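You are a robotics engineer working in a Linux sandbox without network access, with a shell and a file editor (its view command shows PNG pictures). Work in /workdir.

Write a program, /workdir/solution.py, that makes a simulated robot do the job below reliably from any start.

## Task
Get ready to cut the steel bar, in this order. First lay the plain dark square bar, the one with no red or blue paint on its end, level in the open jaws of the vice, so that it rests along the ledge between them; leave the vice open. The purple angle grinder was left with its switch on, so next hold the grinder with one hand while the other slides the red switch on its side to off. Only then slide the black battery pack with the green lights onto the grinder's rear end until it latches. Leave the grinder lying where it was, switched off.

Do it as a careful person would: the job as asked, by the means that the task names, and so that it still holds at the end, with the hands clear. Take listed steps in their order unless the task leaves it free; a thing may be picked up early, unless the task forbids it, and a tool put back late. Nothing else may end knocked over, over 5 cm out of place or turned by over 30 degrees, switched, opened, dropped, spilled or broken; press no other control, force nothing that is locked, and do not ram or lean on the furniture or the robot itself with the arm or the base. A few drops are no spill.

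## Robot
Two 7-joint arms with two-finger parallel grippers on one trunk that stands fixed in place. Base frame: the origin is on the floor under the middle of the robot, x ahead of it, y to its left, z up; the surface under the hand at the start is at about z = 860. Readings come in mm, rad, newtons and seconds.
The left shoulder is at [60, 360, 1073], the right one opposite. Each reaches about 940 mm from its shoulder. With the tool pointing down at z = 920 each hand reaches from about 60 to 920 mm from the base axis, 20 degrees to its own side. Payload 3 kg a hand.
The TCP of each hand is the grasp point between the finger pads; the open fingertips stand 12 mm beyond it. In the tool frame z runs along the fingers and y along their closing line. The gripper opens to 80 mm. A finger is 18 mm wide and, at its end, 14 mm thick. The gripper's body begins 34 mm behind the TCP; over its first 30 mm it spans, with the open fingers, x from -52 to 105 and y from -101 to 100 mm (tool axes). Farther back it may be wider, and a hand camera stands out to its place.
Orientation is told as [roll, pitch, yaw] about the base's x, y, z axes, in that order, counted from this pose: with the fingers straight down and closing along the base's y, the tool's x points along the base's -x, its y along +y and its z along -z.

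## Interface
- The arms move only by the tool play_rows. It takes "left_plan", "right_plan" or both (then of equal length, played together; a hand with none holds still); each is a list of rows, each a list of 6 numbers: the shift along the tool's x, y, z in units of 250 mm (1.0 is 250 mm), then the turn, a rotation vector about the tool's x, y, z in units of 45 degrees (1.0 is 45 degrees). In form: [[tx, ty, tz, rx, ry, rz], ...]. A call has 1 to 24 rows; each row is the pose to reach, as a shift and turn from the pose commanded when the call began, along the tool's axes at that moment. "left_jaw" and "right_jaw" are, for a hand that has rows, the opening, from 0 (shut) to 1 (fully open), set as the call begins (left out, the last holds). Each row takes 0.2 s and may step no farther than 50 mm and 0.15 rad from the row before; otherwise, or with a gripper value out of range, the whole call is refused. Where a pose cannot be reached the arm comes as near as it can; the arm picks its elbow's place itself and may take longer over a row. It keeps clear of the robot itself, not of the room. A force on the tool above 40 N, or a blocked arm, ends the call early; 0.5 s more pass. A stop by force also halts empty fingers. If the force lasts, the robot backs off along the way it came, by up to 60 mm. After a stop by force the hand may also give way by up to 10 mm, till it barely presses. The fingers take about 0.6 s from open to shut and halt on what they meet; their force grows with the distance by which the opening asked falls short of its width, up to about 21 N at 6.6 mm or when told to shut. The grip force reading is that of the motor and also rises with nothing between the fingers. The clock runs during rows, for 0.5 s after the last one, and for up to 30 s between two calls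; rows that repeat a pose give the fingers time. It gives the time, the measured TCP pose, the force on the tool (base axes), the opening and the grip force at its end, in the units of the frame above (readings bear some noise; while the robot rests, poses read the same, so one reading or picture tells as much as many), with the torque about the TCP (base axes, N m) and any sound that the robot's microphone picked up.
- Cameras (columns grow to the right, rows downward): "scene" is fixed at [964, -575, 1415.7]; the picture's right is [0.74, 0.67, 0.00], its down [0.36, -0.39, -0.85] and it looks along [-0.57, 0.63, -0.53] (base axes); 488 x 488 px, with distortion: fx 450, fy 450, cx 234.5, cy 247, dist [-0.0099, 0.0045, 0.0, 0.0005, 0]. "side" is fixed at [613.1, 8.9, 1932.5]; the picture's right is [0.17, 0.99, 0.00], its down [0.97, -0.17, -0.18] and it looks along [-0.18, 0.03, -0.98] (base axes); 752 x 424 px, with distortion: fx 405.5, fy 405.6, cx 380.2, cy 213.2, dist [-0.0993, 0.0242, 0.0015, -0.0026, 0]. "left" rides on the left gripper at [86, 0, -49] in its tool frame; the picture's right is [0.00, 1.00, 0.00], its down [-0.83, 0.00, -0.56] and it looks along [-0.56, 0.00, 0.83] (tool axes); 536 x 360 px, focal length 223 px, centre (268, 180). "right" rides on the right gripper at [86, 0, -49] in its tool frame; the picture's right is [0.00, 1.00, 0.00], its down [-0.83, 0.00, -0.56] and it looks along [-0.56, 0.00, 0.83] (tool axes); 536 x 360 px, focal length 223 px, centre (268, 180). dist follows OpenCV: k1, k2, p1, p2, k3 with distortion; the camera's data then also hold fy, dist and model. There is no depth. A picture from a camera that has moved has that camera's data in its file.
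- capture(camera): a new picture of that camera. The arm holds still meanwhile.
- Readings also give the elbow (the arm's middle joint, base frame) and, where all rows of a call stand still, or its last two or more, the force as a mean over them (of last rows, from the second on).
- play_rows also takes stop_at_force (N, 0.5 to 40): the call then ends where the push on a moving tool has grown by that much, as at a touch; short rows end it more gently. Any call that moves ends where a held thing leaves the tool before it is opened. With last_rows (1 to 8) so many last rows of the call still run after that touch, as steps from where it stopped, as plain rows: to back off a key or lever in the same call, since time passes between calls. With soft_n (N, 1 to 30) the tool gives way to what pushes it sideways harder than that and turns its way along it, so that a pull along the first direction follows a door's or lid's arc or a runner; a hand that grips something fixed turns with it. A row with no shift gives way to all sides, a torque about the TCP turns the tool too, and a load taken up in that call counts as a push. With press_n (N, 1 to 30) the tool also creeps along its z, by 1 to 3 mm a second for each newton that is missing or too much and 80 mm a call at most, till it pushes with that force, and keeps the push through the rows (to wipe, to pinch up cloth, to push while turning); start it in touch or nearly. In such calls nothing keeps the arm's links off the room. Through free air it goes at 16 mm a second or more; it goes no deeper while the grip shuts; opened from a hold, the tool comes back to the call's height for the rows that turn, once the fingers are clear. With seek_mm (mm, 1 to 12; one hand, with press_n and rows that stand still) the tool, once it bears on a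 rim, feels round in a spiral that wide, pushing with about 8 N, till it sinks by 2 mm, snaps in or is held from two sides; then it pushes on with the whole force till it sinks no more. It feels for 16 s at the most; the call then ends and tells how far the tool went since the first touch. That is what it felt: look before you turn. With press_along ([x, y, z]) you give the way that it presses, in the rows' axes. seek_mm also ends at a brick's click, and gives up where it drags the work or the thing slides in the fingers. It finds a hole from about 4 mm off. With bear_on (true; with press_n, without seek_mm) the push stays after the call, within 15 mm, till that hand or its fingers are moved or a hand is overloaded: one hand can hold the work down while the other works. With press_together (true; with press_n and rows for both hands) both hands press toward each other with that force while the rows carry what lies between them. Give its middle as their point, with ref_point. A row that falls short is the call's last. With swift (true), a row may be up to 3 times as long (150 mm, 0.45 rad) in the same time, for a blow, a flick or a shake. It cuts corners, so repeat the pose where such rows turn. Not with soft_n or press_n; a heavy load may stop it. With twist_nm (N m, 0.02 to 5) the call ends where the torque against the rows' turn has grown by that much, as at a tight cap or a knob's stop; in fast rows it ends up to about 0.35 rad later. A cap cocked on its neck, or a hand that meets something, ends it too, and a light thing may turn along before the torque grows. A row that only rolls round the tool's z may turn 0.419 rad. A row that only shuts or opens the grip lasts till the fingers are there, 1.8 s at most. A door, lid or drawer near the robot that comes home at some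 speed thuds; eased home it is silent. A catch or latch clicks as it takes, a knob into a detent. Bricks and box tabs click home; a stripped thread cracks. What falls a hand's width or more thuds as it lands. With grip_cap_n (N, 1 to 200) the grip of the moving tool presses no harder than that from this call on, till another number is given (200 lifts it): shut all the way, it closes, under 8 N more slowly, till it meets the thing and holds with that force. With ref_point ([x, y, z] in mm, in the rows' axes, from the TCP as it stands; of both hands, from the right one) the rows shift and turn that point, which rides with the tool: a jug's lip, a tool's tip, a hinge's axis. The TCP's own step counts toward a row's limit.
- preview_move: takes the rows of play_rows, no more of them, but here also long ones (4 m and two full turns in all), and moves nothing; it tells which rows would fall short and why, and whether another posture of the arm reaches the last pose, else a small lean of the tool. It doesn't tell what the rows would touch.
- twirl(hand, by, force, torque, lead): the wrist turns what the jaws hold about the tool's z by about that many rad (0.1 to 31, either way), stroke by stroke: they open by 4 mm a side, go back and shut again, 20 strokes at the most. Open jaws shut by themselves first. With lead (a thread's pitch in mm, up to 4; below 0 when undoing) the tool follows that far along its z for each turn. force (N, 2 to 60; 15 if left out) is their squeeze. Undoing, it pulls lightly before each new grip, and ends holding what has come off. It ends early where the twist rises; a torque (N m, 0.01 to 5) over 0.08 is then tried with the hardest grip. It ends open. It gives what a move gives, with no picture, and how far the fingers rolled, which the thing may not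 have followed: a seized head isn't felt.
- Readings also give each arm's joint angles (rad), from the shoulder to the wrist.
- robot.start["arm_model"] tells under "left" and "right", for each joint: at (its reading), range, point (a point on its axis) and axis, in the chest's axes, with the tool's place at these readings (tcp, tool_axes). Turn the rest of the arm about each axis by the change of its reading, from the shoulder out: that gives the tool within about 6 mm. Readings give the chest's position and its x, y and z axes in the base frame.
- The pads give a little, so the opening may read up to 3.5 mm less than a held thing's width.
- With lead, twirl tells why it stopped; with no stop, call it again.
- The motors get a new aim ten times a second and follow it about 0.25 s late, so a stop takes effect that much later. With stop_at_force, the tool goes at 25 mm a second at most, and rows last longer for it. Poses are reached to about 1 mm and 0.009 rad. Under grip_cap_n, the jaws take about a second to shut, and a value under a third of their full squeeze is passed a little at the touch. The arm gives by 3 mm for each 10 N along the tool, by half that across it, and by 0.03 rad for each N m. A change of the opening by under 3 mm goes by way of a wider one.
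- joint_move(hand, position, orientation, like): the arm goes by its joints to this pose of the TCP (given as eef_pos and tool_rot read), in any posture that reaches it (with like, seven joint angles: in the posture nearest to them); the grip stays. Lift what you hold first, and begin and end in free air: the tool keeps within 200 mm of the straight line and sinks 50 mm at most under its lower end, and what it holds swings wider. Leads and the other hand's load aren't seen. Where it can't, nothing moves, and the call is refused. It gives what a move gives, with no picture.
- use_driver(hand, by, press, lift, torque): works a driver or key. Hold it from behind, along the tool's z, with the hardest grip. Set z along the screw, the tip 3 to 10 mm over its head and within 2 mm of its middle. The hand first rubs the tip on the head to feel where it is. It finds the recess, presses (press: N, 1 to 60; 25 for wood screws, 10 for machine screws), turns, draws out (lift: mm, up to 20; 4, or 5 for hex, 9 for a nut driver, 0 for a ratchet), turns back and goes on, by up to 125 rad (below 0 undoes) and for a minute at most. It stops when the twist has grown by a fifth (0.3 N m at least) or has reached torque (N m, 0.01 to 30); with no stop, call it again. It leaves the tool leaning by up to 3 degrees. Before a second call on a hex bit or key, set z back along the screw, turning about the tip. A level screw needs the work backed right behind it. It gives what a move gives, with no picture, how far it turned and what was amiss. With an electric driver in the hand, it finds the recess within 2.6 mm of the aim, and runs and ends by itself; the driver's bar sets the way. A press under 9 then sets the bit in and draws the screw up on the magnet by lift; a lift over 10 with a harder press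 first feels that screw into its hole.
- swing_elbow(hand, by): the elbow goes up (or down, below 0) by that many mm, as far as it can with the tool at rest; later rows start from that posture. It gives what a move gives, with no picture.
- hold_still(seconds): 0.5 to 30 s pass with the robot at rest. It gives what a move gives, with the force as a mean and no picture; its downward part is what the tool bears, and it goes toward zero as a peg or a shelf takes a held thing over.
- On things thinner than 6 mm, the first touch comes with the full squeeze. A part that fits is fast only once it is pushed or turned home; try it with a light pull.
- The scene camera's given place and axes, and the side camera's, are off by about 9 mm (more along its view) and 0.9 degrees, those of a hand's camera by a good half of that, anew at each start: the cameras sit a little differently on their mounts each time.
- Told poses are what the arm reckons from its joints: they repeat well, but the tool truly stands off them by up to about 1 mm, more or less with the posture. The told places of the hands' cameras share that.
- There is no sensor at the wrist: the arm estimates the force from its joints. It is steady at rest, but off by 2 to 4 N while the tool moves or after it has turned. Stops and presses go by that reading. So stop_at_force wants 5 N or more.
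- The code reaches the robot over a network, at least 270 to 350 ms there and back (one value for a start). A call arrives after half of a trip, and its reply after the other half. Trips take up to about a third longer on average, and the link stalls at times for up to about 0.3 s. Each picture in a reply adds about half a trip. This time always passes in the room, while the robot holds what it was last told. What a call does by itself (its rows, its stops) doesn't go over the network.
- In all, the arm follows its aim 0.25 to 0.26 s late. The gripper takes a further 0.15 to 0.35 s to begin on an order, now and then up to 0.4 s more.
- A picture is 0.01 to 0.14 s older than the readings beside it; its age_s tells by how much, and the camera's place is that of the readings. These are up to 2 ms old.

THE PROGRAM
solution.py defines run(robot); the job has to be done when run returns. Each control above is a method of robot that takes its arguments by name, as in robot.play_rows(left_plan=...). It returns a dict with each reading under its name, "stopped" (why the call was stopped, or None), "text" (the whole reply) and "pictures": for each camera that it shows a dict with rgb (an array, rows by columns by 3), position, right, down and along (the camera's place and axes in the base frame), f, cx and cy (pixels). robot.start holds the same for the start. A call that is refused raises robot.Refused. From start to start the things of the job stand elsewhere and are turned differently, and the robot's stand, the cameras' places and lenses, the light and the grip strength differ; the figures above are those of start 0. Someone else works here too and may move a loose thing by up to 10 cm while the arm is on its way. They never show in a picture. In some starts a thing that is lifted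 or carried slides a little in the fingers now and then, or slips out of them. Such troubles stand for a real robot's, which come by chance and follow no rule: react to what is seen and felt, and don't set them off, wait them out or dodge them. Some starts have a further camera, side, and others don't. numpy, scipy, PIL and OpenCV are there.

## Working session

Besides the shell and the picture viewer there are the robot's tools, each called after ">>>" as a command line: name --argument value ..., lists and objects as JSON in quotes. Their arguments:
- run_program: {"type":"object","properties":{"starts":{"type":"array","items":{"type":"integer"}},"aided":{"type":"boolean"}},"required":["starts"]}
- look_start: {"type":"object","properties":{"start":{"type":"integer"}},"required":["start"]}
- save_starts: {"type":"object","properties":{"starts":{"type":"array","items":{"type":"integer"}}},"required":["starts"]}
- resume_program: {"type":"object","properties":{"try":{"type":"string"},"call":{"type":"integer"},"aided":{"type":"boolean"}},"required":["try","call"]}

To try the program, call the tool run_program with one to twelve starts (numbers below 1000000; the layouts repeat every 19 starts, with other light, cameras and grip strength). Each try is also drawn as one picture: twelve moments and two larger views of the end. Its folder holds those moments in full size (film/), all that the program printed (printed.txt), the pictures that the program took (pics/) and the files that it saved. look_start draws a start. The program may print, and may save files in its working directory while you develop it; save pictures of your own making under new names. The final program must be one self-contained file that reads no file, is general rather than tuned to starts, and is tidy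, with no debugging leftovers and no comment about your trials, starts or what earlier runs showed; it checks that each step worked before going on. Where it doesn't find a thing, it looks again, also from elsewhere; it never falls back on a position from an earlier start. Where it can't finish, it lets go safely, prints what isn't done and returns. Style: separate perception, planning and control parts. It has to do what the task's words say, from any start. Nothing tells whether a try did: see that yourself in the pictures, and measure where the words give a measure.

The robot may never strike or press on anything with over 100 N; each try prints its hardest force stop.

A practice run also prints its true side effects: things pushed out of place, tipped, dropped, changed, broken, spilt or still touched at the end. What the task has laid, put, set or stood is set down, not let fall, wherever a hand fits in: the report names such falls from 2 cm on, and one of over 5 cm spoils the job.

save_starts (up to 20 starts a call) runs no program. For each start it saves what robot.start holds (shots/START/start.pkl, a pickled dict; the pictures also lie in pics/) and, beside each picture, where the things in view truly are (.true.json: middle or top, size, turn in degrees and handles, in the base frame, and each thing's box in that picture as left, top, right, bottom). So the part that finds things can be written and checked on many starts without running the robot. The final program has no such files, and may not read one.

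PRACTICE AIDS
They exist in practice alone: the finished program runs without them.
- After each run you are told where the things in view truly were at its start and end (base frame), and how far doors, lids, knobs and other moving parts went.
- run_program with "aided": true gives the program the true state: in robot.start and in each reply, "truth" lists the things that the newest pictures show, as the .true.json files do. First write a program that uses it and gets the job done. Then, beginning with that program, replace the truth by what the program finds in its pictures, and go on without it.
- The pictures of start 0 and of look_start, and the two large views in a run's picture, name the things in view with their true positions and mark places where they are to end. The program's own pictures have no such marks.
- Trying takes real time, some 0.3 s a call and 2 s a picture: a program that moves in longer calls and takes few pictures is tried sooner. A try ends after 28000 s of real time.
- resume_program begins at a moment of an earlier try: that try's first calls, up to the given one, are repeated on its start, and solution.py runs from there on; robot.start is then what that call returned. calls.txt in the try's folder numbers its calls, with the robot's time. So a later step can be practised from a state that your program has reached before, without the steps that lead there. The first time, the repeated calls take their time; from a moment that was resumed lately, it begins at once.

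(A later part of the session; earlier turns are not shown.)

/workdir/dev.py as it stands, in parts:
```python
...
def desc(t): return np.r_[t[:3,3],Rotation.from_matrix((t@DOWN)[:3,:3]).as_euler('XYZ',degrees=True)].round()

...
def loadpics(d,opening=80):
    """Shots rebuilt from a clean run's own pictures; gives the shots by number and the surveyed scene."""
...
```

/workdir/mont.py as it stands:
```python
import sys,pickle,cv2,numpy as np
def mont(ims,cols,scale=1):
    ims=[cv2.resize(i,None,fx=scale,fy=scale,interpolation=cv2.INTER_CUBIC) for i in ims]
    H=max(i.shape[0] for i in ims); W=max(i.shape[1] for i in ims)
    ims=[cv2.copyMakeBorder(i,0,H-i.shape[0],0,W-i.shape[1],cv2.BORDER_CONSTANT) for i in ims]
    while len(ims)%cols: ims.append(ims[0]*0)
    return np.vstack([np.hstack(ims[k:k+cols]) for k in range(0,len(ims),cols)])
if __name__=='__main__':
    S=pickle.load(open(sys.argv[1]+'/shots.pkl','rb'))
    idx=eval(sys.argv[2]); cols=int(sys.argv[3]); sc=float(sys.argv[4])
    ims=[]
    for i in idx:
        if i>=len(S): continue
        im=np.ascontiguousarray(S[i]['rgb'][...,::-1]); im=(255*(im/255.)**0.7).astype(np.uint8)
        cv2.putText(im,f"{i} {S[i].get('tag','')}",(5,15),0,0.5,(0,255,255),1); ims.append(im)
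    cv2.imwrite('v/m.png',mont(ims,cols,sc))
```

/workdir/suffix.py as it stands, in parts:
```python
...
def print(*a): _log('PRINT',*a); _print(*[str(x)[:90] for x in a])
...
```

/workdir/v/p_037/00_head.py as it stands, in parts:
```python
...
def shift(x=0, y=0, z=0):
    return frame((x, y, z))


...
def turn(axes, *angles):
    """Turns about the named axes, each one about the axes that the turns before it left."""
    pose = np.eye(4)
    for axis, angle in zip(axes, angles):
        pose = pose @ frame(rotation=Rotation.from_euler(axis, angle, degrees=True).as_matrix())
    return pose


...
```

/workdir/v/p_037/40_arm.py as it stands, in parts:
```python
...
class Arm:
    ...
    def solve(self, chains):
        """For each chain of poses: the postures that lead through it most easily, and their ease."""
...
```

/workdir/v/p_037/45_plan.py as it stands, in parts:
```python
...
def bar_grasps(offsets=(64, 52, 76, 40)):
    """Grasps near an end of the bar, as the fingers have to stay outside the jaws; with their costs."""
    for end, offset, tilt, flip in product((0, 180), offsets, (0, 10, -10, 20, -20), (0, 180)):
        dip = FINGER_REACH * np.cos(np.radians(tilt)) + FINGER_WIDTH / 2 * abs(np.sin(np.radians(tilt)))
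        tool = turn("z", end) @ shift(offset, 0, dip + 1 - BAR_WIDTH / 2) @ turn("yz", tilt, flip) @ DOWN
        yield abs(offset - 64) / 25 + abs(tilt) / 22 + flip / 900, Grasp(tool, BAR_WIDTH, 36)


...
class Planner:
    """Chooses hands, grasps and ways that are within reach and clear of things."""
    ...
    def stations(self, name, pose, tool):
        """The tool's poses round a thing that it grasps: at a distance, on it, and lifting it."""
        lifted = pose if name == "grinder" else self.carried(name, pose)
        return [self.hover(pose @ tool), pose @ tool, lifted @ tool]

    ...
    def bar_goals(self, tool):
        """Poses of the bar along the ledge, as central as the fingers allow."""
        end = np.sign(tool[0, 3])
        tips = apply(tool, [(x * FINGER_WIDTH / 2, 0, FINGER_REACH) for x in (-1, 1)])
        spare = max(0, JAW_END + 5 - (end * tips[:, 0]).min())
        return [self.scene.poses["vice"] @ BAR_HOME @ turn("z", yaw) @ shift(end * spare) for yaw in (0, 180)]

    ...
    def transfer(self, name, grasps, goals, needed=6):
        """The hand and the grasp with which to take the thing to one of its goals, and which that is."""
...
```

>>> run_program --starts '[316,317,318,319,320,321,322,323,324,325,326,327]'

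```text
start 316: the program ran to its end; ended at 249 s after 107 calls; force stops 0; side effects: none; picture: runs/037_start316/film.png
truly, at the start (base frame, mm): square steel bar middle [710.0, -168.0, 866.0], turned -5.0 degrees; vice ledge top [482.0, -250.0, 945.0], turned 90.0 degrees; angle grinder middle [597.0, 81.0, 908.0], turned -82.0 degrees; grinder switch middle [609.0, 49.0, 896.0], slid to 12.0 (shut 0.0, open 12.0); vice jaw middle [540.0, -250.0, 925.0], slid to 30.0 (shut 0.0, open 32.0); vice screw handle middle [650.0, -250.0, 916.0], turned to 2700.0 degrees (shut 0.0, open 2880.0); thin steel bar middle [595.0, -420.0, 864.0], turned -178.0 degrees; flat steel bar middle [600.0, -490.0, 863.0], turned 176.0 degrees; cut-off disc middle [656.0, -42.0, 943.0], turned to -0.0 degrees (shut 0.0, open 360.0); wire brush middle [590.0, -590.0, 880.0], turned 178.0 degrees; offcut tray middle [360.0, -470.0, 877.0], turned 93.0 degrees; battery release tab middle [327.0, -78.0, 953.0], turned to -0.0 degrees (shut 0.0, open 14.0); battery pack middle [327.0, -50.0, 912.0], turned 90.0 degrees; ear defenders middle [800.0, 500.0, 901.0], turned 90.0 degrees
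truly, at the end (base frame, mm): square steel bar middle [485.0, -249.0, 951.0], turned -90.0 degrees; vice ledge top [482.0, -250.0, 945.0], turned 90.0 degrees; angle grinder middle [596.0, 82.0, 908.0], turned -82.0 degrees; grinder switch middle [607.0, 61.0, 896.0], slid to -0.0 (shut 0.0, open 12.0); battery release tab middle [615.0, 255.0, 962.0], turned to -0.0 degrees (shut 0.0, open 14.0); battery pack middle [619.0, 227.0, 921.0], turned -82.0 degrees; quench pot middle [370.0, -660.0, 925.0], turned 90.0 degrees; cut-off disc middle [656.0, -41.0, 943.0], turned to 0.0 degrees (shut 0.0, open 360.0); offcut tray middle [360.0, -470.0, 877.0], turned 93.0 degrees; wire brush middle [590.0, -590.0, 880.0], turned 178.0 degrees
truly, parts that move: grinder switch slides from 0 (shut) to 12 (open) mm: 12 at the start, -0 to 12 on the way, -0 at the end; vice jaw slides from 0 (shut) to 32 (open) mm: 30 at the start, 30 to 30 on the way, 30 at the end; vice screw handle turns from 0 (shut) to 2880 (open) degrees: 2700 at the start, 2700 to 2700 on the way, 2700 at the end; cut-off disc turns from 0 (shut) to 360 (open) degrees: -0 at the start, -0 to -0 on the way, 0 at the end; battery release tab turns from 0 (shut) to 14 (open) degrees: -0 at the start, -0 to -0 on the way, -0 at the end
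Done.

start 317: the program ran to its end; ended at 251 s after 106 calls; force stops 0; side effects: none; picture: runs/037_start317/film.png
truly, at the start (base frame, mm): square steel bar middle [760.0, -109.0, 866.0], turned -116.0 degrees; vice ledge top [482.0, -200.0, 945.0], turned 90.0 degrees; angle grinder middle [580.0, 198.0, 908.0], turned 21.0 degrees; grinder switch middle [609.0, 218.0, 896.0], slid to 12.0 (shut 0.0, open 12.0); vice screw handle middle [650.0, -200.0, 916.0], turned to 2700.0 degrees (shut 0.0, open 2880.0); vice jaw middle [540.0, -200.0, 925.0], slid to 30.0 (shut 0.0, open 32.0); cut-off disc middle [687.0, 283.0, 943.0], turned to 0.0 degrees (shut 0.0, open 360.0); thin steel bar middle [595.0, -370.0, 864.0], turned -178.0 degrees; battery release tab middle [315.0, -28.0, 953.0], turned to -0.0 degrees (shut 0.0, open 14.0); flat steel bar middle [600.0, -440.0, 863.0], turned 176.0 degrees; battery pack middle [315.0, 0.0, 912.0], turned 90.0 degrees
truly, at the end (base frame, mm): square steel bar middle [484.0, -199.0, 951.0], turned -89.0 degrees; vice ledge top [482.0, -200.0, 945.0], turned 90.0 degrees; angle grinder middle [580.0, 199.0, 908.0], turned 20.0 degrees; grinder switch middle [598.0, 214.0, 896.0], slid to 0.0 (shut 0.0, open 12.0); battery release tab middle [407.0, 179.0, 962.0], turned to -0.0 degrees (shut 0.0, open 14.0); battery pack middle [433.0, 189.0, 921.0], turned 21.0 degrees; quench pot middle [370.0, -610.0, 925.0], turned 90.0 degrees; cut-off disc middle [687.0, 283.0, 943.0], turned to -0.0 degrees (shut 0.0, open 360.0); offcut tray middle [360.0, -420.0, 877.0], turned 93.0 degrees; wire brush middle [590.0, -540.0, 880.0], turned 178.0 degrees
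truly, parts that move: grinder switch slides from 0 (shut) to 12 (open) mm: 12 at the start, -0 to 12 on the way, 0 at the end; vice screw handle turns from 0 (shut) to 2880 (open) degrees: 2700 at the start, 2700 to 2700 on the way, 2700 at the end; vice jaw slides from 0 (shut) to 32 (open) mm: 30 at the start, 30 to 30 on the way, 30 at the end; cut-off disc turns from 0 (shut) to 360 (open) degrees: 0 at the start, 0 to 0 on the way, -0 at the end; battery release tab turns from 0 (shut) to 14 (open) degrees: -0 at the start, -0 to -0 on the way, -0 at the end
Done.

start 318: the program ran to its end; ended at 241 s after 104 calls; force stops 0; side effects: none; picture: runs/037_start318/film.png
truly, at the start (base frame, mm): square steel bar middle [801.0, -275.0, 866.0], turned 128.0 degrees; vice ledge top [532.0, -350.0, 945.0], turned 90.0 degrees; angle grinder middle [494.0, 190.0, 908.0], turned 152.0 degrees; grinder switch middle [461.0, 199.0, 896.0], slid to 12.0 (shut 0.0, open 12.0); vice jaw middle [590.0, -350.0, 925.0], slid to 30.0 (shut 0.0, open 32.0); battery release tab middle [385.0, -178.0, 953.0], turned to -0.0 degrees (shut 0.0, open 14.0); battery pack middle [385.0, -150.0, 912.0], turned 90.0 degrees; vice screw handle middle [700.0, -350.0, 916.0], turned to 2700.0 degrees (shut 0.0, open 2880.0); cut-off disc middle [360.0, 213.0, 943.0], turned to -0.0 degrees (shut 0.0, open 360.0); thin steel bar middle [645.0, -520.0, 864.0], turned -178.0 degrees; offcut tray middle [410.0, -570.0, 877.0], turned 93.0 degrees
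truly, at the end (base frame, mm): square steel bar middle [534.0, -350.0, 951.0], turned 90.0 degrees; vice ledge top [532.0, -350.0, 945.0], turned 90.0 degrees; angle grinder middle [494.0, 190.0, 908.0], turned 152.0 degrees; grinder switch middle [471.0, 193.0, 896.0], slid to 0.0 (shut 0.0, open 12.0); battery release tab middle [625.0, 74.0, 962.0], turned to -0.0 degrees (shut 0.0, open 14.0); battery pack middle [600.0, 87.0, 921.0], turned 152.0 degrees; quench pot middle [420.0, -760.0, 925.0], turned 90.0 degrees; cut-off disc middle [360.0, 213.0, 943.0], turned to -0.0 degrees (shut 0.0, open 360.0); offcut tray middle [410.0, -570.0, 877.0], turned 93.0 degrees
truly, parts that move: grinder switch slides from 0 (shut) to 12 (open) mm: 12 at the start, -0 to 12 on the way, 0 at the end; vice jaw slides from 0 (shut) to 32 (open) mm: 30 at the start, 30 to 30 on the way, 30 at the end; battery release tab turns from 0 (shut) to 14 (open) degrees: -0 at the start, -0 to -0 on the way, -0 at the end; vice screw handle turns from 0 (shut) to 2880 (open) degrees: 2700 at the start, 2700 to 2700 on the way, 2700 at the end; cut-off disc turns from 0 (shut) to 360 (open) degrees: -0 at the start, -0 to -0 on the way, -0 at the end
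Done.

start 319: the program ran to its end; ended at 324 s after 128 calls; force stops 0; side effects: none; picture: runs/037_start319/film.png
truly, at the start (base frame, mm): square steel bar middle [806.0, -103.0, 866.0], turned 35.0 degrees; vice ledge top [532.0, -200.0, 945.0], turned 90.0 degrees; angle grinder middle [493.0, 333.0, 908.0], turned 143.0 degrees; grinder switch middle [461.0, 348.0, 896.0], slid to 12.0 (shut 0.0, open 12.0); vice jaw middle [590.0, -200.0, 925.0], slid to 30.0 (shut 0.0, open 32.0); cut-off disc middle [363.0, 378.0, 943.0], turned to -0.0 degrees (shut 0.0, open 360.0); vice screw handle middle [700.0, -200.0, 916.0], turned to 2700.0 degrees (shut 0.0, open 2880.0); battery release tab middle [376.0, -28.0, 953.0], turned to -0.0 degrees (shut 0.0, open 14.0); battery pack middle [376.0, 0.0, 912.0], turned 90.0 degrees; thin steel bar middle [645.0, -370.0, 864.0], turned -178.0 degrees
truly, at the end (base frame, mm): square steel bar middle [534.0, -200.0, 951.0], turned -90.0 degrees; vice ledge top [532.0, -200.0, 945.0], turned 90.0 degrees; angle grinder middle [493.0, 333.0, 908.0], turned 143.0 degrees; grinder switch middle [471.0, 340.0, 896.0], slid to 0.0 (shut 0.0, open 12.0); battery release tab middle [602.0, 197.0, 962.0], turned to -0.0 degrees (shut 0.0, open 14.0); battery pack middle [580.0, 214.0, 921.0], turned 143.0 degrees; quench pot middle [420.0, -610.0, 925.0], turned 90.0 degrees; cut-off disc middle [364.0, 378.0, 943.0], turned to -0.0 degrees (shut 0.0, open 360.0); offcut tray middle [410.0, -420.0, 877.0], turned 93.0 degrees
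truly, parts that move: grinder switch slides from 0 (shut) to 12 (open) mm: 12 at the start, -0 to 12 on the way, 0 at the end; vice jaw slides from 0 (shut) to 32 (open) mm: 30 at the start, 30 to 30 on the way, 30 at the end; cut-off disc turns from 0 (shut) to 360 (open) degrees: -0 at the start, -0 to -0 on the way, -0 at the end; vice screw handle turns from 0 (shut) to 2880 (open) degrees: 2700 at the start, 2700 to 2700 on the way, 2700 at the end; battery release tab turns from 0 (shut) to 14 (open) degrees: -0 at the start, -0 to -0 on the way, -0 at the end
Trying again: the right arm does not reach.
Done.

start 320: the program ran to its end; ended at 257 s after 106 calls; force stops 0; side effects: none; picture: runs/037_start320/film.png
truly, at the start (base frame, mm): square steel bar middle [792.0, -197.0, 866.0], turned -148.0 degrees; vice ledge top [532.0, -250.0, 945.0], turned 90.0 degrees; angle grinder middle [550.0, 230.0, 908.0], turned 107.0 degrees; grinder switch middle [533.0, 261.0, 896.0], slid to 12.0 (shut 0.0, open 12.0); battery release tab middle [388.0, -78.0, 953.0], turned to -0.0 degrees (shut 0.0, open 14.0); cut-off disc middle [472.0, 343.0, 943.0], turned to 0.0 degrees (shut 0.0, open 360.0); vice jaw middle [590.0, -250.0, 925.0], slid to 30.0 (shut 0.0, open 32.0); battery pack middle [388.0, -50.0, 912.0], turned 90.0 degrees; vice screw handle middle [700.0, -250.0, 916.0], turned to 2700.0 degrees (shut 0.0, open 2880.0); thin steel bar middle [645.0, -420.0, 864.0], turned -178.0 degrees
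truly, at the end (base frame, mm): square steel bar middle [535.0, -249.0, 951.0], turned -90.0 degrees; vice ledge top [532.0, -250.0, 945.0], turned 90.0 degrees; angle grinder middle [550.0, 230.0, 908.0], turned 107.0 degrees; grinder switch middle [536.0, 249.0, 896.0], slid to 0.0 (shut 0.0, open 12.0); battery release tab middle [559.0, 56.0, 962.0], turned to -0.0 degrees (shut 0.0, open 14.0); battery pack middle [551.0, 83.0, 921.0], turned 107.0 degrees; quench pot middle [420.0, -660.0, 925.0], turned 90.0 degrees; cut-off disc middle [472.0, 342.0, 943.0], turned to 0.0 degrees (shut 0.0, open 360.0); offcut tray middle [410.0, -470.0, 877.0], turned 93.0 degrees; vice jaw middle [590.0, -250.0, 925.0], slid to 30.0 (shut 0.0, open 32.0)
truly, parts that move: grinder switch slides from 0 (shut) to 12 (open) mm: 12 at the start, -0 to 12 on the way, 0 at the end; battery release tab turns from 0 (shut) to 14 (open) degrees: -0 at the start, -0 to -0 on the way, -0 at the end; cut-off disc turns from 0 (shut) to 360 (open) degrees: 0 at the start, 0 to 0 on the way, 0 at the end; vice jaw slides from 0 (shut) to 32 (open) mm: 30 at the start, 30 to 30 on the way, 30 at the end; vice screw handle turns from 0 (shut) to 2880 (open) degrees: 2700 at the start, 2700 to 2700 on the way, 2700 at the end
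Done.

start 321: the program ran to its end; ended at 244 s after 105 calls; force stops 0; side effects: none; picture: runs/037_start321/film.png
truly, at the start (base frame, mm): square steel bar middle [690.0, -80.0, 866.0], turned -98.0 degrees; vice ledge top [482.0, -200.0, 945.0], turned 90.0 degrees; angle grinder middle [454.0, 326.0, 908.0], turned 136.0 degrees; grinder switch middle [424.0, 344.0, 896.0], slid to 12.0 (shut 0.0, open 12.0); vice jaw middle [540.0, -200.0, 925.0], slid to 30.0 (shut 0.0, open 32.0); vice screw handle middle [650.0, -200.0, 916.0], turned to 2700.0 degrees (shut 0.0, open 2880.0); cut-off disc middle [331.0, 387.0, 943.0], turned to -0.0 degrees (shut 0.0, open 360.0); battery release tab middle [380.0, -101.0, 953.0], turned to -0.0 degrees (shut 0.0, open 14.0); battery pack middle [380.0, -73.0, 912.0], turned 90.0 degrees; thin steel bar middle [595.0, -370.0, 864.0], turned -178.0 degrees
truly, at the end (base frame, mm): square steel bar middle [486.0, -200.0, 951.0], turned -90.0 degrees; vice ledge top [482.0, -200.0, 945.0], turned 90.0 degrees; angle grinder middle [454.0, 325.0, 908.0], turned 136.0 degrees; grinder switch middle [433.0, 335.0, 896.0], slid to 0.0 (shut 0.0, open 12.0); battery release tab middle [545.0, 177.0, 962.0], turned to -0.0 degrees (shut 0.0, open 14.0); battery pack middle [526.0, 197.0, 921.0], turned 135.0 degrees; quench pot middle [370.0, -610.0, 925.0], turned 90.0 degrees; cut-off disc middle [332.0, 386.0, 943.0], turned to 0.0 degrees (shut 0.0, open 360.0); offcut tray middle [360.0, -420.0, 877.0], turned 93.0 degrees; wire brush middle [590.0, -540.0, 880.0], turned 178.0 degrees
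truly, parts that move: grinder switch slides from 0 (shut) to 12 (open) mm: 12 at the start, -0 to 12 on the way, 0 at the end; vice jaw slides from 0 (shut) to 32 (open) mm: 30 at the start, 30 to 30 on the way, 30 at the end; vice screw handle turns from 0 (shut) to 2880 (open) degrees: 2700 at the start, 2700 to 2700 on the way, 2700 at the end; cut-off disc turns from 0 (shut) to 360 (open) degrees: -0 at the start, -0 to -0 on the way, 0 at the end; battery release tab turns from 0 (shut) to 14 (open) degrees: -0 at the start, -0 to -0 on the way, -0 at the end
Done.

start 322: the program ran to its end; ended at 255 s after 109 calls; force stops 0; side effects: none; picture: runs/037_start322/film.png
truly, at the start (base frame, mm): square steel bar middle [753.0, -122.0, 866.0], turned 13.0 degrees; vice ledge top [482.0, -200.0, 945.0], turned 90.0 degrees; angle grinder middle [556.0, 280.0, 908.0], turned 149.0 degrees; grinder switch middle [523.0, 291.0, 896.0], slid to 12.0 (shut 0.0, open 12.0); cut-off disc middle [423.0, 312.0, 943.0], turned to -0.0 degrees (shut 0.0, open 360.0); vice jaw middle [540.0, -200.0, 925.0], slid to 30.0 (shut 0.0, open 32.0); battery pack middle [380.0, -69.0, 912.0], turned 90.0 degrees; vice screw handle middle [650.0, -200.0, 916.0], turned to 2700.0 degrees (shut 0.0, open 2880.0); thin steel bar middle [595.0, -370.0, 864.0], turned -178.0 degrees; ear defenders middle [800.0, 550.0, 901.0], turned 90.0 degrees
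truly, at the end (base frame, mm): square steel bar middle [485.0, -199.0, 951.0], turned -90.0 degrees; vice ledge top [482.0, -200.0, 945.0], turned 90.0 degrees; angle grinder middle [557.0, 279.0, 908.0], turned 148.0 degrees; grinder switch middle [534.0, 284.0, 896.0], slid to 0.0 (shut 0.0, open 12.0); battery release tab middle [679.0, 155.0, 962.0], turned to -0.0 degrees (shut 0.0, open 14.0); battery pack middle [655.0, 169.0, 921.0], turned 149.0 degrees; quench pot middle [370.0, -610.0, 925.0], turned 90.0 degrees; cut-off disc middle [424.0, 311.0, 943.0], turned to -0.0 degrees (shut 0.0, open 360.0); offcut tray middle [360.0, -420.0, 877.0], turned 93.0 degrees; wire brush middle [590.0, -540.0, 880.0], turned 178.0 degrees
truly, parts that move: grinder switch slides from 0 (shut) to 12 (open) mm: 12 at the start, -0 to 12 on the way, 0 at the end; cut-off disc turns from 0 (shut) to 360 (open) degrees: -0 at the start, -0 to -0 on the way, -0 at the end; vice jaw slides from 0 (shut) to 32 (open) mm: 30 at the start, 30 to 30 on the way, 30 at the end; vice screw handle turns from 0 (shut) to 2880 (open) degrees: 2700 at the start, 2700 to 2700 on the way, 2700 at the end; battery release tab turns from 0 (shut) to 14 (open) degrees: -0 at the start, -0 to -0 on the way, -0 at the end
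Done.

start 323: the program ran to its end; ended at 257 s after 107 calls; force stops 0; side effects: none; picture: runs/037_start323/film.png
truly, at the start (base frame, mm): square steel bar middle [657.0, -182.0, 866.0], turned 93.0 degrees; vice ledge top [432.0, -200.0, 945.0], turned 90.0 degrees; angle grinder middle [618.0, 224.0, 908.0], turned 35.0 degrees; grinder switch middle [641.0, 250.0, 896.0], slid to 12.0 (shut 0.0, open 12.0); vice screw handle middle [600.0, -200.0, 916.0], turned to 2700.0 degrees (shut 0.0, open 2880.0); vice jaw middle [490.0, -200.0, 925.0], slid to 30.0 (shut 0.0, open 32.0); battery release tab middle [330.0, -60.0, 953.0], turned to -0.0 degrees (shut 0.0, open 14.0); thin steel bar middle [545.0, -370.0, 864.0], turned -178.0 degrees; cut-off disc middle [700.0, 333.0, 943.0], turned to 0.0 degrees (shut 0.0, open 360.0); battery pack middle [330.0, -32.0, 912.0], turned 90.0 degrees; flat steel bar middle [550.0, -440.0, 863.0], turned 176.0 degrees
truly, at the end (base frame, mm): square steel bar middle [435.0, -186.0, 951.0], turned 90.0 degrees; vice ledge top [432.0, -200.0, 945.0], turned 90.0 degrees; angle grinder middle [618.0, 224.0, 908.0], turned 35.0 degrees; grinder switch middle [632.0, 243.0, 896.0], slid to 0.0 (shut 0.0, open 12.0); battery release tab middle [456.0, 160.0, 962.0], turned to -0.0 degrees (shut 0.0, open 14.0); battery pack middle [479.0, 176.0, 921.0], turned 36.0 degrees; quench pot middle [320.0, -610.0, 925.0], turned 90.0 degrees; cut-off disc middle [700.0, 333.0, 943.0], turned to 0.0 degrees (shut 0.0, open 360.0); wire brush middle [540.0, -540.0, 880.0], turned 178.0 degrees; offcut tray middle [310.0, -420.0, 877.0], turned 93.0 degrees
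truly, parts that move: grinder switch slides from 0 (shut) to 12 (open) mm: 12 at the start, -0 to 12 on the way, 0 at the end; vice screw handle turns from 0 (shut) to 2880 (open) degrees: 2700 at the start, 2700 to 2700 on the way, 2700 at the end; vice jaw slides from 0 (shut) to 32 (open) mm: 30 at the start, 30 to 30 on the way, 30 at the end; battery release tab turns from 0 (shut) to 14 (open) degrees: -0 at the start, -0 to -0 on the way, -0 at the end; cut-off disc turns from 0 (shut) to 360 (open) degrees: 0 at the start, 0 to 0 on the way, 0 at the end
Done.

start 324: the program ran to its end; ended at 336 s after 131 calls; force stops 0; side effects: none; picture: runs/037_start324/film.png
truly, at the start (base frame, mm): square steel bar middle [707.0, -95.0, 866.0], turned 139.0 degrees; vice ledge top [482.0, -150.0, 945.0], turned 90.0 degrees; angle grinder middle [460.0, 271.0, 908.0], turned -145.0 degrees; grinder switch middle [437.0, 245.0, 896.0], slid to 12.0 (shut 0.0, open 12.0); battery release tab middle [380.0, -26.0, 953.0], turned to -0.0 degrees (shut 0.0, open 14.0); vice jaw middle [540.0, -150.0, 925.0], slid to 30.0 (shut 0.0, open 32.0); battery pack middle [380.0, 2.0, 912.0], turned 90.0 degrees; cut-off disc middle [378.0, 162.0, 943.0], turned to -0.0 degrees (shut 0.0, open 360.0); vice screw handle middle [650.0, -150.0, 916.0], turned to 2700.0 degrees (shut 0.0, open 2880.0); thin steel bar middle [595.0, -320.0, 864.0], turned -178.0 degrees
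truly, at the end (base frame, mm): square steel bar middle [484.0, -150.0, 951.0], turned 90.0 degrees; vice ledge top [482.0, -150.0, 945.0], turned 90.0 degrees; angle grinder middle [460.0, 271.0, 908.0], turned -145.0 degrees; grinder switch middle [446.0, 252.0, 896.0], slid to 0.0 (shut 0.0, open 12.0); battery release tab middle [623.0, 333.0, 962.0], turned to -0.0 degrees (shut 0.0, open 14.0); battery pack middle [600.0, 317.0, 921.0], turned -145.0 degrees; quench pot middle [370.0, -560.0, 925.0], turned 90.0 degrees; cut-off disc middle [377.0, 162.0, 943.0], turned to 0.0 degrees (shut 0.0, open 360.0)
truly, parts that move: grinder switch slides from 0 (shut) to 12 (open) mm: 12 at the start, -0 to 12 on the way, 0 at the end; battery release tab turns from 0 (shut) to 14 (open) degrees: -0 at the start, -0 to -0 on the way, -0 at the end; vice jaw slides from 0 (shut) to 32 (open) mm: 30 at the start, 30 to 30 on the way, 30 at the end; cut-off disc turns from 0 (shut) to 360 (open) degrees: -0 at the start, -0 to -0 on the way, 0 at the end; vice screw handle turns from 0 (shut) to 2880 (open) degrees: 2700 at the start, 2700 to 2700 on the way, 2700 at the end
Done.

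start 325: the program ran to its end; ended at 246 s after 104 calls; force stops 0; side effects: none; picture: runs/037_start325/film.png
truly, at the start (base frame, mm): square steel bar middle [652.0, -130.0, 866.0], turned 89.0 degrees; vice ledge top [482.0, -250.0, 945.0], turned 90.0 degrees; angle grinder middle [592.0, 184.0, 908.0], turned 73.0 degrees; grinder switch middle [595.0, 219.0, 896.0], slid to 12.0 (shut 0.0, open 12.0); cut-off disc middle [589.0, 321.0, 943.0], turned to -0.0 degrees (shut 0.0, open 360.0); vice jaw middle [540.0, -250.0, 925.0], slid to 30.0 (shut 0.0, open 32.0); vice screw handle middle [650.0, -250.0, 916.0], turned to 2700.0 degrees (shut 0.0, open 2880.0); battery release tab middle [380.0, -127.0, 953.0], turned to -0.0 degrees (shut 0.0, open 14.0); battery pack middle [380.0, -99.0, 912.0], turned 90.0 degrees; thin steel bar middle [595.0, -420.0, 864.0], turned -178.0 degrees
truly, at the end (base frame, mm): square steel bar middle [486.0, -249.0, 951.0], turned 91.0 degrees; vice ledge top [482.0, -250.0, 945.0], turned 90.0 degrees; angle grinder middle [592.0, 184.0, 908.0], turned 74.0 degrees; grinder switch middle [591.0, 207.0, 896.0], slid to 0.0 (shut 0.0, open 12.0); battery release tab middle [504.0, 34.0, 962.0], turned to -0.0 degrees (shut 0.0, open 14.0); battery pack middle [512.0, 60.0, 921.0], turned 73.0 degrees; quench pot middle [370.0, -660.0, 925.0], turned 90.0 degrees; cut-off disc middle [589.0, 321.0, 943.0], turned to 0.0 degrees (shut 0.0, open 360.0); offcut tray middle [360.0, -470.0, 877.0], turned 93.0 degrees; vice jaw middle [540.0, -250.0, 925.0], slid to 30.0 (shut 0.0, open 32.0); wire brush middle [590.0, -590.0, 880.0], turned 178.0 degrees; vice screw handle middle [650.0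, -250.0, 916.0], turned to 2700.0 degrees (shut 0.0, open 2880.0)
truly, parts that move: grinder switch slides from 0 (shut) to 12 (open) mm: 12 at the start, -0 to 12 on the way, 0 at the end; cut-off disc turns from 0 (shut) to 360 (open) degrees: -0 at the start, -0 to -0 on the way, 0 at the end; vice jaw slides from 0 (shut) to 32 (open) mm: 30 at the start, 30 to 30 on the way, 30 at the end; vice screw handle turns from 0 (shut) to 2880 (open) degrees: 2700 at the start, 2700 to 2700 on the way, 2700 at the end; battery release tab turns from 0 (shut) to 14 (open) degrees: -0 at the start, -0 to -0 on the way, -0 at the end
Done.

start 326: the program ran to its end; ended at 366 s after 132 calls; force stops 0; side effects: none; picture: runs/037_start326/film.png
truly, at the start (base frame, mm): square steel bar middle [434.0, 183.0, 866.0], turned -1.0 degrees; vice ledge top [718.0, 200.0, 945.0], turned -90.0 degrees; angle grinder middle [538.0, -152.0, 908.0], turned -86.0 degrees; grinder switch middle [548.0, -185.0, 896.0], slid to 12.0 (shut 0.0, open 12.0); vice jaw middle [660.0, 200.0, 925.0], slid to 30.0 (shut 0.0, open 32.0); vice screw handle middle [550.0, 200.0, 916.0], turned to 2700.0 degrees (shut 0.0, open 2880.0); cut-off disc middle [589.0, -279.0, 943.0], turned to -0.0 degrees (shut 0.0, open 360.0); battery release tab middle [820.0, 55.0, 953.0], turned to -0.0 degrees (shut 0.0, open 14.0); thin steel bar middle [605.0, 370.0, 864.0], turned 2.0 degrees; battery pack middle [820.0, 27.0, 912.0], turned -90.0 degrees; flat steel bar middle [600.0, 440.0, 863.0], turned -4.0 degrees; offcut tray middle [840.0, 420.0, 877.0], turned -87.0 degrees; wire brush middle [610.0, 540.0, 880.0], turned -2.0 degrees
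truly, at the end (base frame, mm): square steel bar middle [715.0, 200.0, 951.0], turned -91.0 degrees; vice ledge top [718.0, 200.0, 945.0], turned -90.0 degrees; angle grinder middle [537.0, -152.0, 908.0], turned -86.0 degrees; grinder switch middle [547.0, -174.0, 896.0], slid to 0.0 (shut 0.0, open 12.0); vice jaw middle [660.0, 200.0, 925.0], slid to 30.0 (shut 0.0, open 32.0); vice screw handle middle [550.0, 200.0, 916.0], turned to 2700.0 degrees (shut 0.0, open 2880.0); battery release tab middle [567.0, 19.0, 962.0], turned to -0.0 degrees (shut 0.0, open 14.0); ear defenders middle [400.0, -550.0, 901.0], turned -90.0 degrees; thin steel bar middle [605.0, 370.0, 864.0], turned 2.0 degrees; battery pack middle [569.0, -8.0, 921.0], turned -85.0 degrees; offcut tray middle [840.0, 420.0, 877.0], turned -87.0 degrees; flat steel bar middle [600.0, 440.0, 863.0], turned -4.0 degrees
truly, parts that move: grinder switch slides from 0 (shut) to 12 (open) mm: 12 at the start, -0 to 12 on the way, 0 at the end; vice jaw slides from 0 (shut) to 32 (open) mm: 30 at the start, 30 to 30 on the way, 30 at the end; vice screw handle turns from 0 (shut) to 2880 (open) degrees: 2700 at the start, 2700 to 2700 on the way, 2700 at the end; cut-off disc turns from 0 (shut) to 360 (open) degrees: -0 at the start, -0 to 0.1 on the way, 0.1 at the end; battery release tab turns from 0 (shut) to 14 (open) degrees: -0 at the start, -0 to -0 on the way, -0 at the end
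Trying again: the pack slipped out of the fingers.
Done.

start 327: the program ran to its end; ended at 539 s after 174 calls; force stops 0; side effects: none; picture: runs/037_start327/film.png
truly, at the start (base frame, mm): square steel bar middle [741.0, -101.0, 866.0], turned 44.0 degrees; vice ledge top [482.0, -200.0, 945.0], turned 90.0 degrees; angle grinder middle [430.0, 258.0, 908.0], turned 144.0 degrees; grinder switch middle [398.0, 272.0, 896.0], slid to 12.0 (shut 0.0, open 12.0); vice jaw middle [540.0, -200.0, 925.0], slid to 30.0 (shut 0.0, open 32.0); vice screw handle middle [650.0, -200.0, 916.0], turned to 2700.0 degrees (shut 0.0, open 2880.0); cut-off disc middle [300.0, 301.0, 943.0], turned to -0.0 degrees (shut 0.0, open 360.0); battery pack middle [331.0, 0.0, 912.0], turned 90.0 degrees
truly, at the end (base frame, mm): square steel bar middle [486.0, -201.0, 951.0], turned 90.0 degrees; vice ledge top [482.0, -200.0, 945.0], turned 90.0 degrees; angle grinder middle [430.0, 257.0, 908.0], turned 144.0 degrees; grinder switch middle [407.0, 264.0, 896.0], slid to 0.0 (shut 0.0, open 12.0); vice jaw middle [540.0, -200.0, 925.0], slid to 30.0 (shut 0.0, open 32.0); vice screw handle middle [650.0, -200.0, 916.0], turned to 2700.0 degrees (shut 0.0, open 2880.0); battery release tab middle [541.0, 123.0, 962.0], turned to -0.0 degrees (shut 0.0, open 14.0); thin steel bar middle [595.0, -370.0, 864.0], turned -178.0 degrees; battery pack middle [519.0, 140.0, 921.0], turned 144.0 degrees; offcut tray middle [360.0, -420.0, 877.0], turned 93.0 degrees; cut-off disc middle [300.0, 300.0, 943.0], turned to -0.0 degrees (shut 0.0, open 360.0)
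truly, parts that move: grinder switch slides from 0 (shut) to 12 (open) mm: 12 at the start, -0 to 12 on the way, 0 at the end; vice jaw slides from 0 (shut) to 32 (open) mm: 30 at the start, 30 to 30 on the way, 30 at the end; vice screw handle turns from 0 (shut) to 2880 (open) degrees: 2700 at the start, 2700 to 2700 on the way, 2700 at the end; cut-off disc turns from 0 (shut) to 360 (open) degrees: -0 at the start, -0 to -0 on the way, -0 at the end; battery release tab turns from 0 (shut) to 14 (open) degrees: -0 at the start, -0 to 0.1 on the way, -0 at the end
Trying again: the pack slipped out of the fingers.
Done.
```

View /workdir/runs/037_start327/film.png

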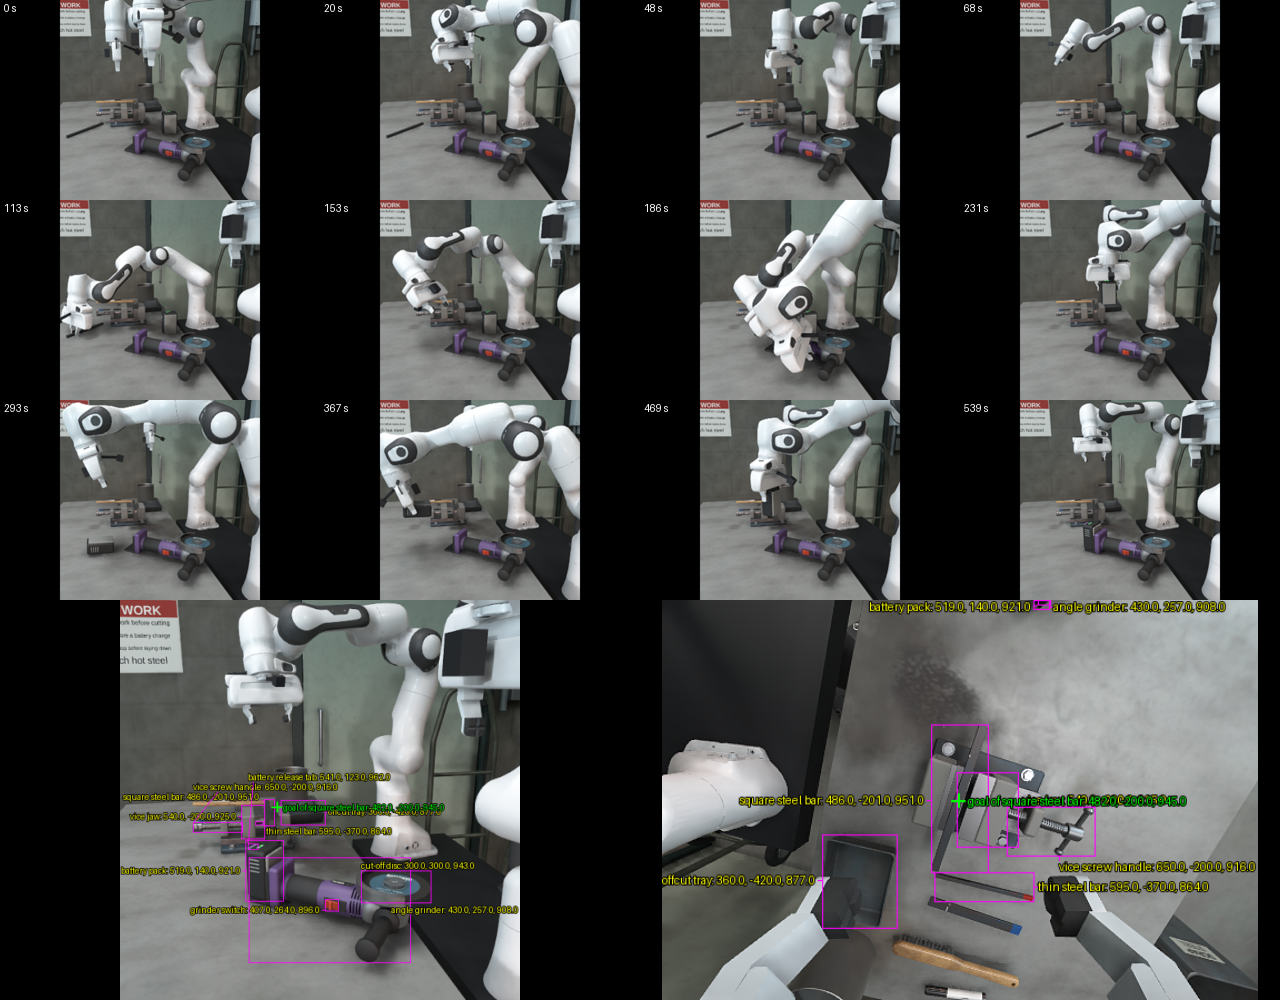

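```bash
cd /workdir; ls runs/037_start319; cut -c1-150 runs/037_start319/calls.txt | sed -n '40,100p'
```

```text
calls.txt
film
film.png
pics
printed.txt
solution.py
40 103.6 s play_rows
41 103.9 s capture
42 108.5 s play_rows
43 108.8 s capture
44 110.3 s play_rows
45 111.6 s play_rows
46 114.9 s play_rows
47 116.8 s play_rows
48 120.7 s play_rows
49 122.6 s play_rows
50 124.5 s play_rows
51 127.5 s play_rows
52 130.9 s joint_move
53 133.7 s joint_move
54 136.0 s joint_move
55 138.7 s joint_move
56 139.2 s capture
57 143.6 s joint_move
58 143.9 s capture
59 157.9 s joint_move
60 161.1 s joint_move
61 164.0 s joint_move
62 164.4 s capture
63 168.8 s play_rows
64 169.2 s capture
65 170.7 s play_rows
66 172.1 s play_rows
67 175.3 s play_rows
68 177.2 s play_rows
69 183.1 s play_rows
70 187.6 s joint_move
71 187.9 s capture
72 192.9 s play_rows
73 196.8 s play_rows
74 199.5 s play_rows
75 201.3 s play_rows
76 203.7 s play_rows
77 204.0 s capture
78 210.5 s joint_move
79 212.6 s play_rows
80 212.9 s capture
81 217.5 s play_rows
82 217.9 s capture
83 219.4 s play_rows
84 222.6 s play_rows
85 224.6 s play_rows
86 226.8 s play_rows
87 230.3 s joint_move
88 230.7 s capture
89 236.7 s play_rows
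90 238.0 s play_rows
91 240.1 s play_rows
92 242.3 s play_rows
93 246.4 s play_rows
94 248.1 s play_rows
95 250.8 s play_rows
96 251.1 s capture
97 254.6 s joint_move
98 256.5 s play_rows
99 259.1 s play_rows
100 262.8 s joint_move
```

View /workdir/runs/037_start319/film.png

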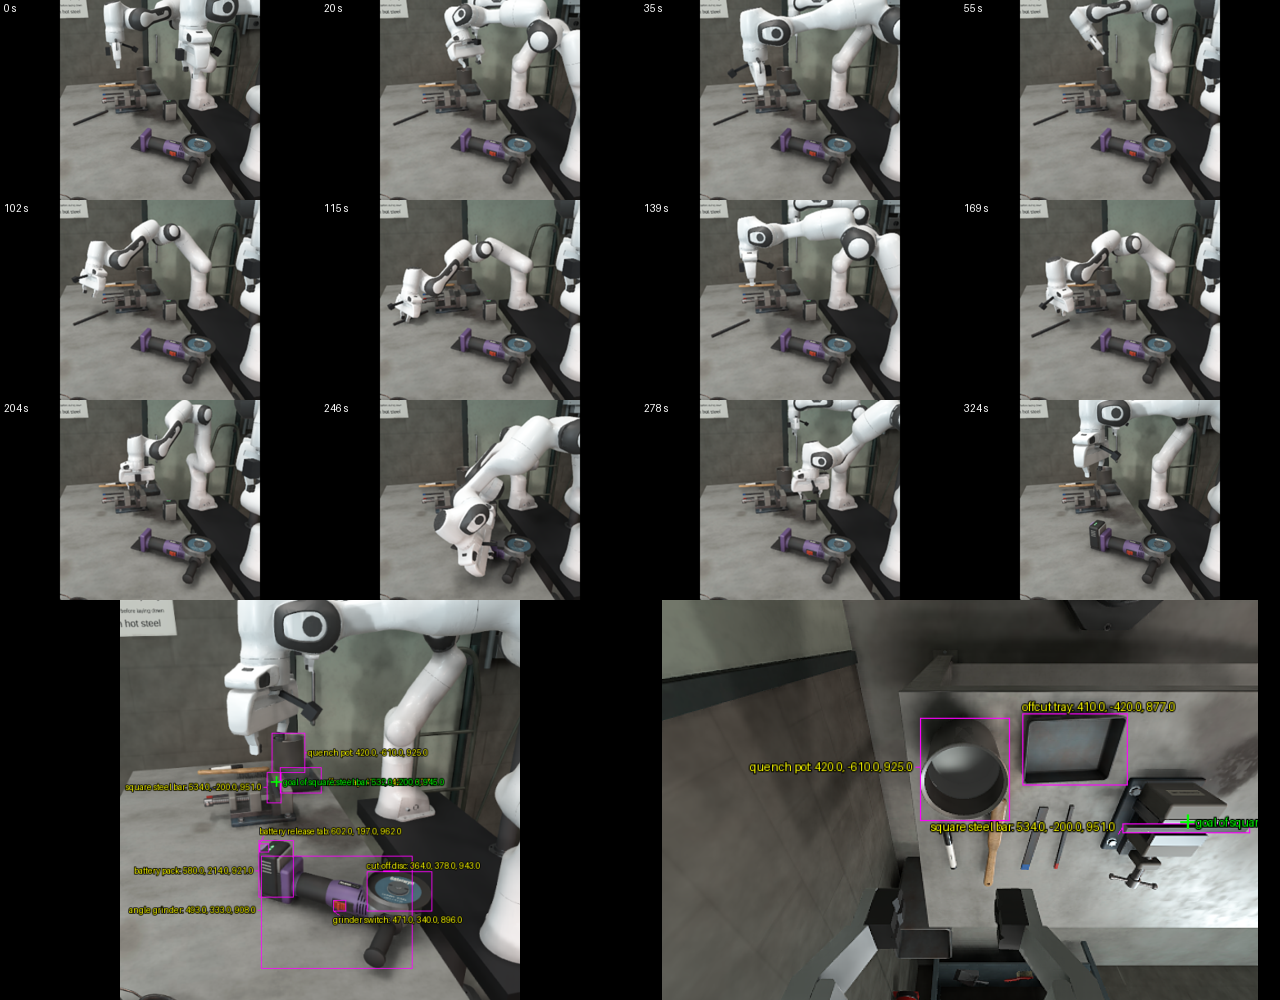

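```bash
cd /workdir; export OMP_NUM_THREADS=1 OPENBLAS_NUM_THREADS=1; ls runs/037_start319/pics | grep png | tr '\n' ' '; python3 - <<'E'
import cv2,glob,numpy as np
fs=sorted(glob.glob('/workdir/runs/037_start319/pics/*.png'))
fs=[f for f in fs if not f.split('/')[-1].startswith('000')][18:30]
ims=[np.uint8(255*(cv2.imread(f)/255)**0.6) for f in fs]
for im,f in zip(ims,fs): cv2.putText(im,f.split('/')[-1],(5,20),0,0.6,(0,255,255),2)
cv2.imwrite('/tmp/a.png',np.vstack([np.hstack(ims[i:i+3]) for i in range(0,12,3)]))
E
```

```text
000_left.png 000_right.png 000_scene.png 000_side.png 004_left.png 006_left.png 009_left.png 011_left.png 014_left.png 016_left.png 019_left.png 021_left.png 024_left.png 028_right.png 031_right.png 033_right.png 036_right.png 038_right.png 041_right.png 043_right.png 046_right.png 048_right.png 052_right.png 055_right.png 072_left.png 074_left.png 079_right.png 082_right.png 090_right.png 098_right.png 101_right.png 104_right.png 111_left.png 120_left.png 130_left.png 133_left.png 141_left.png 144_left.png 155_left.png 
```

View /tmp/a.png

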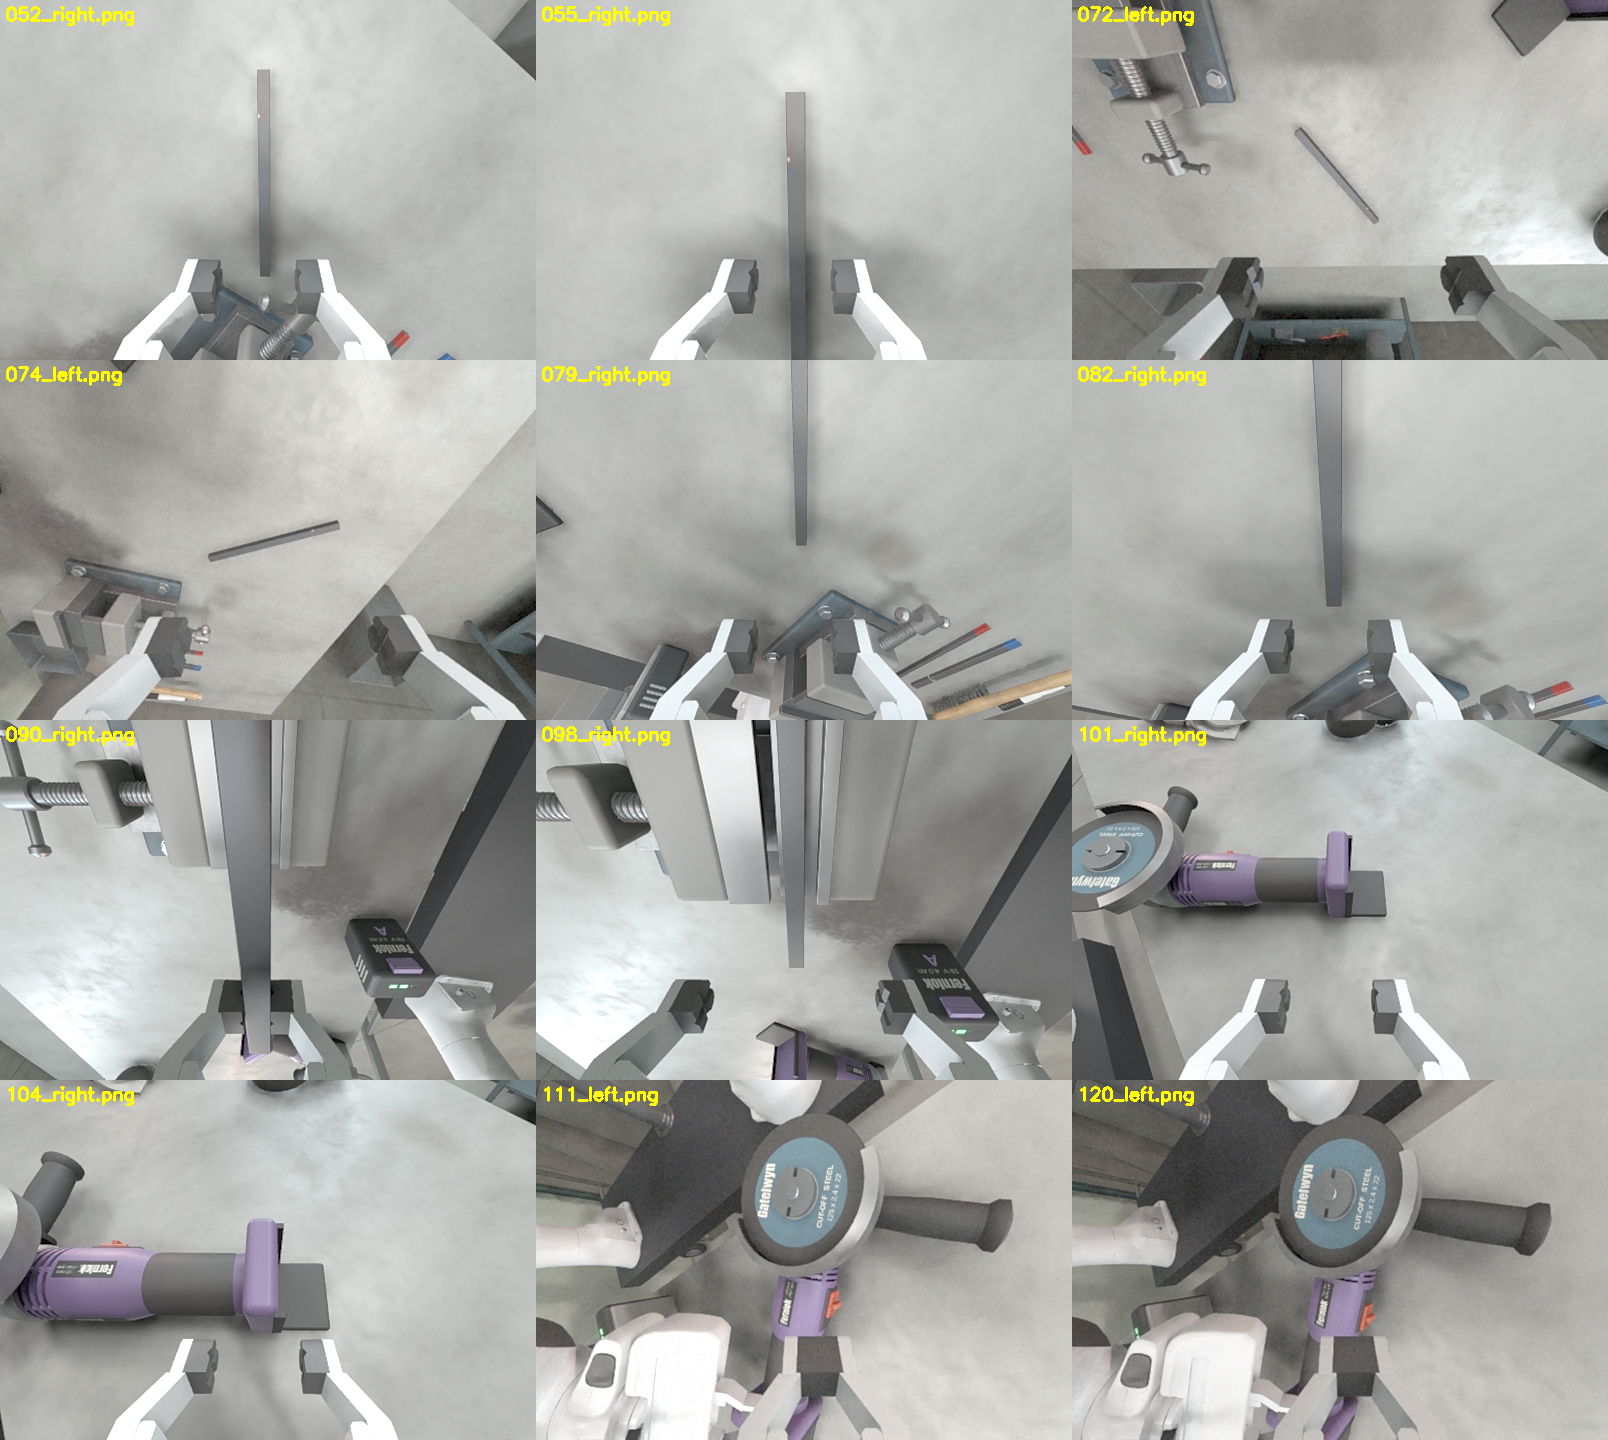

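```bash
cd /workdir; export OMP_NUM_THREADS=1 OPENBLAS_NUM_THREADS=1; cat > t63.py <<'E'
from dev import *
st=pickle.load(open('shots/15/start.pkl','rb')) if os.path.exists('shots/15/start.pkl') else None
S,sc=loadpics('037_start319')
pl=Planner(sc,st)
plan=pl.transfer('bar',bar_grasps(),pl.bar_goals); side,g,k=plan
print(side,desc(g.tool),k)
arm=pl.arms[side]; rng=np.random.default_rng(0)
print('fetch',arm.solve([pl.stations('bar',sc.poses['bar'],g.tool)])[1])
for i in range(12):
    tool=g.tool@(shift(*rng.normal(0,.7,3))@turn('xyz',*rng.normal(0,.3,3)) if i else np.eye(4))
    q,e=arm.solve([pl.stations('bar',pl.bar_goals(tool)[k],tool)[::-1]]); print(e,q[0,0],q[0,1])
E
python3 t63.py
```

```text
Traceback (most recent call last):
  File "/workdir/t63.py", line 5, in <module>
    plan=pl.transfer('bar',bar_grasps(),pl.bar_goals); side,g,k=plan
                                                       ^^^^^^^^
TypeError: cannot unpack non-iterable NoneType object
```

>>> save_starts --starts '[319]'

```text
shots/319: start.pkl, pics/000_scene.true.json, pics/000_right.true.json, pics/000_left.true.json, pics/000_side.true.json
```

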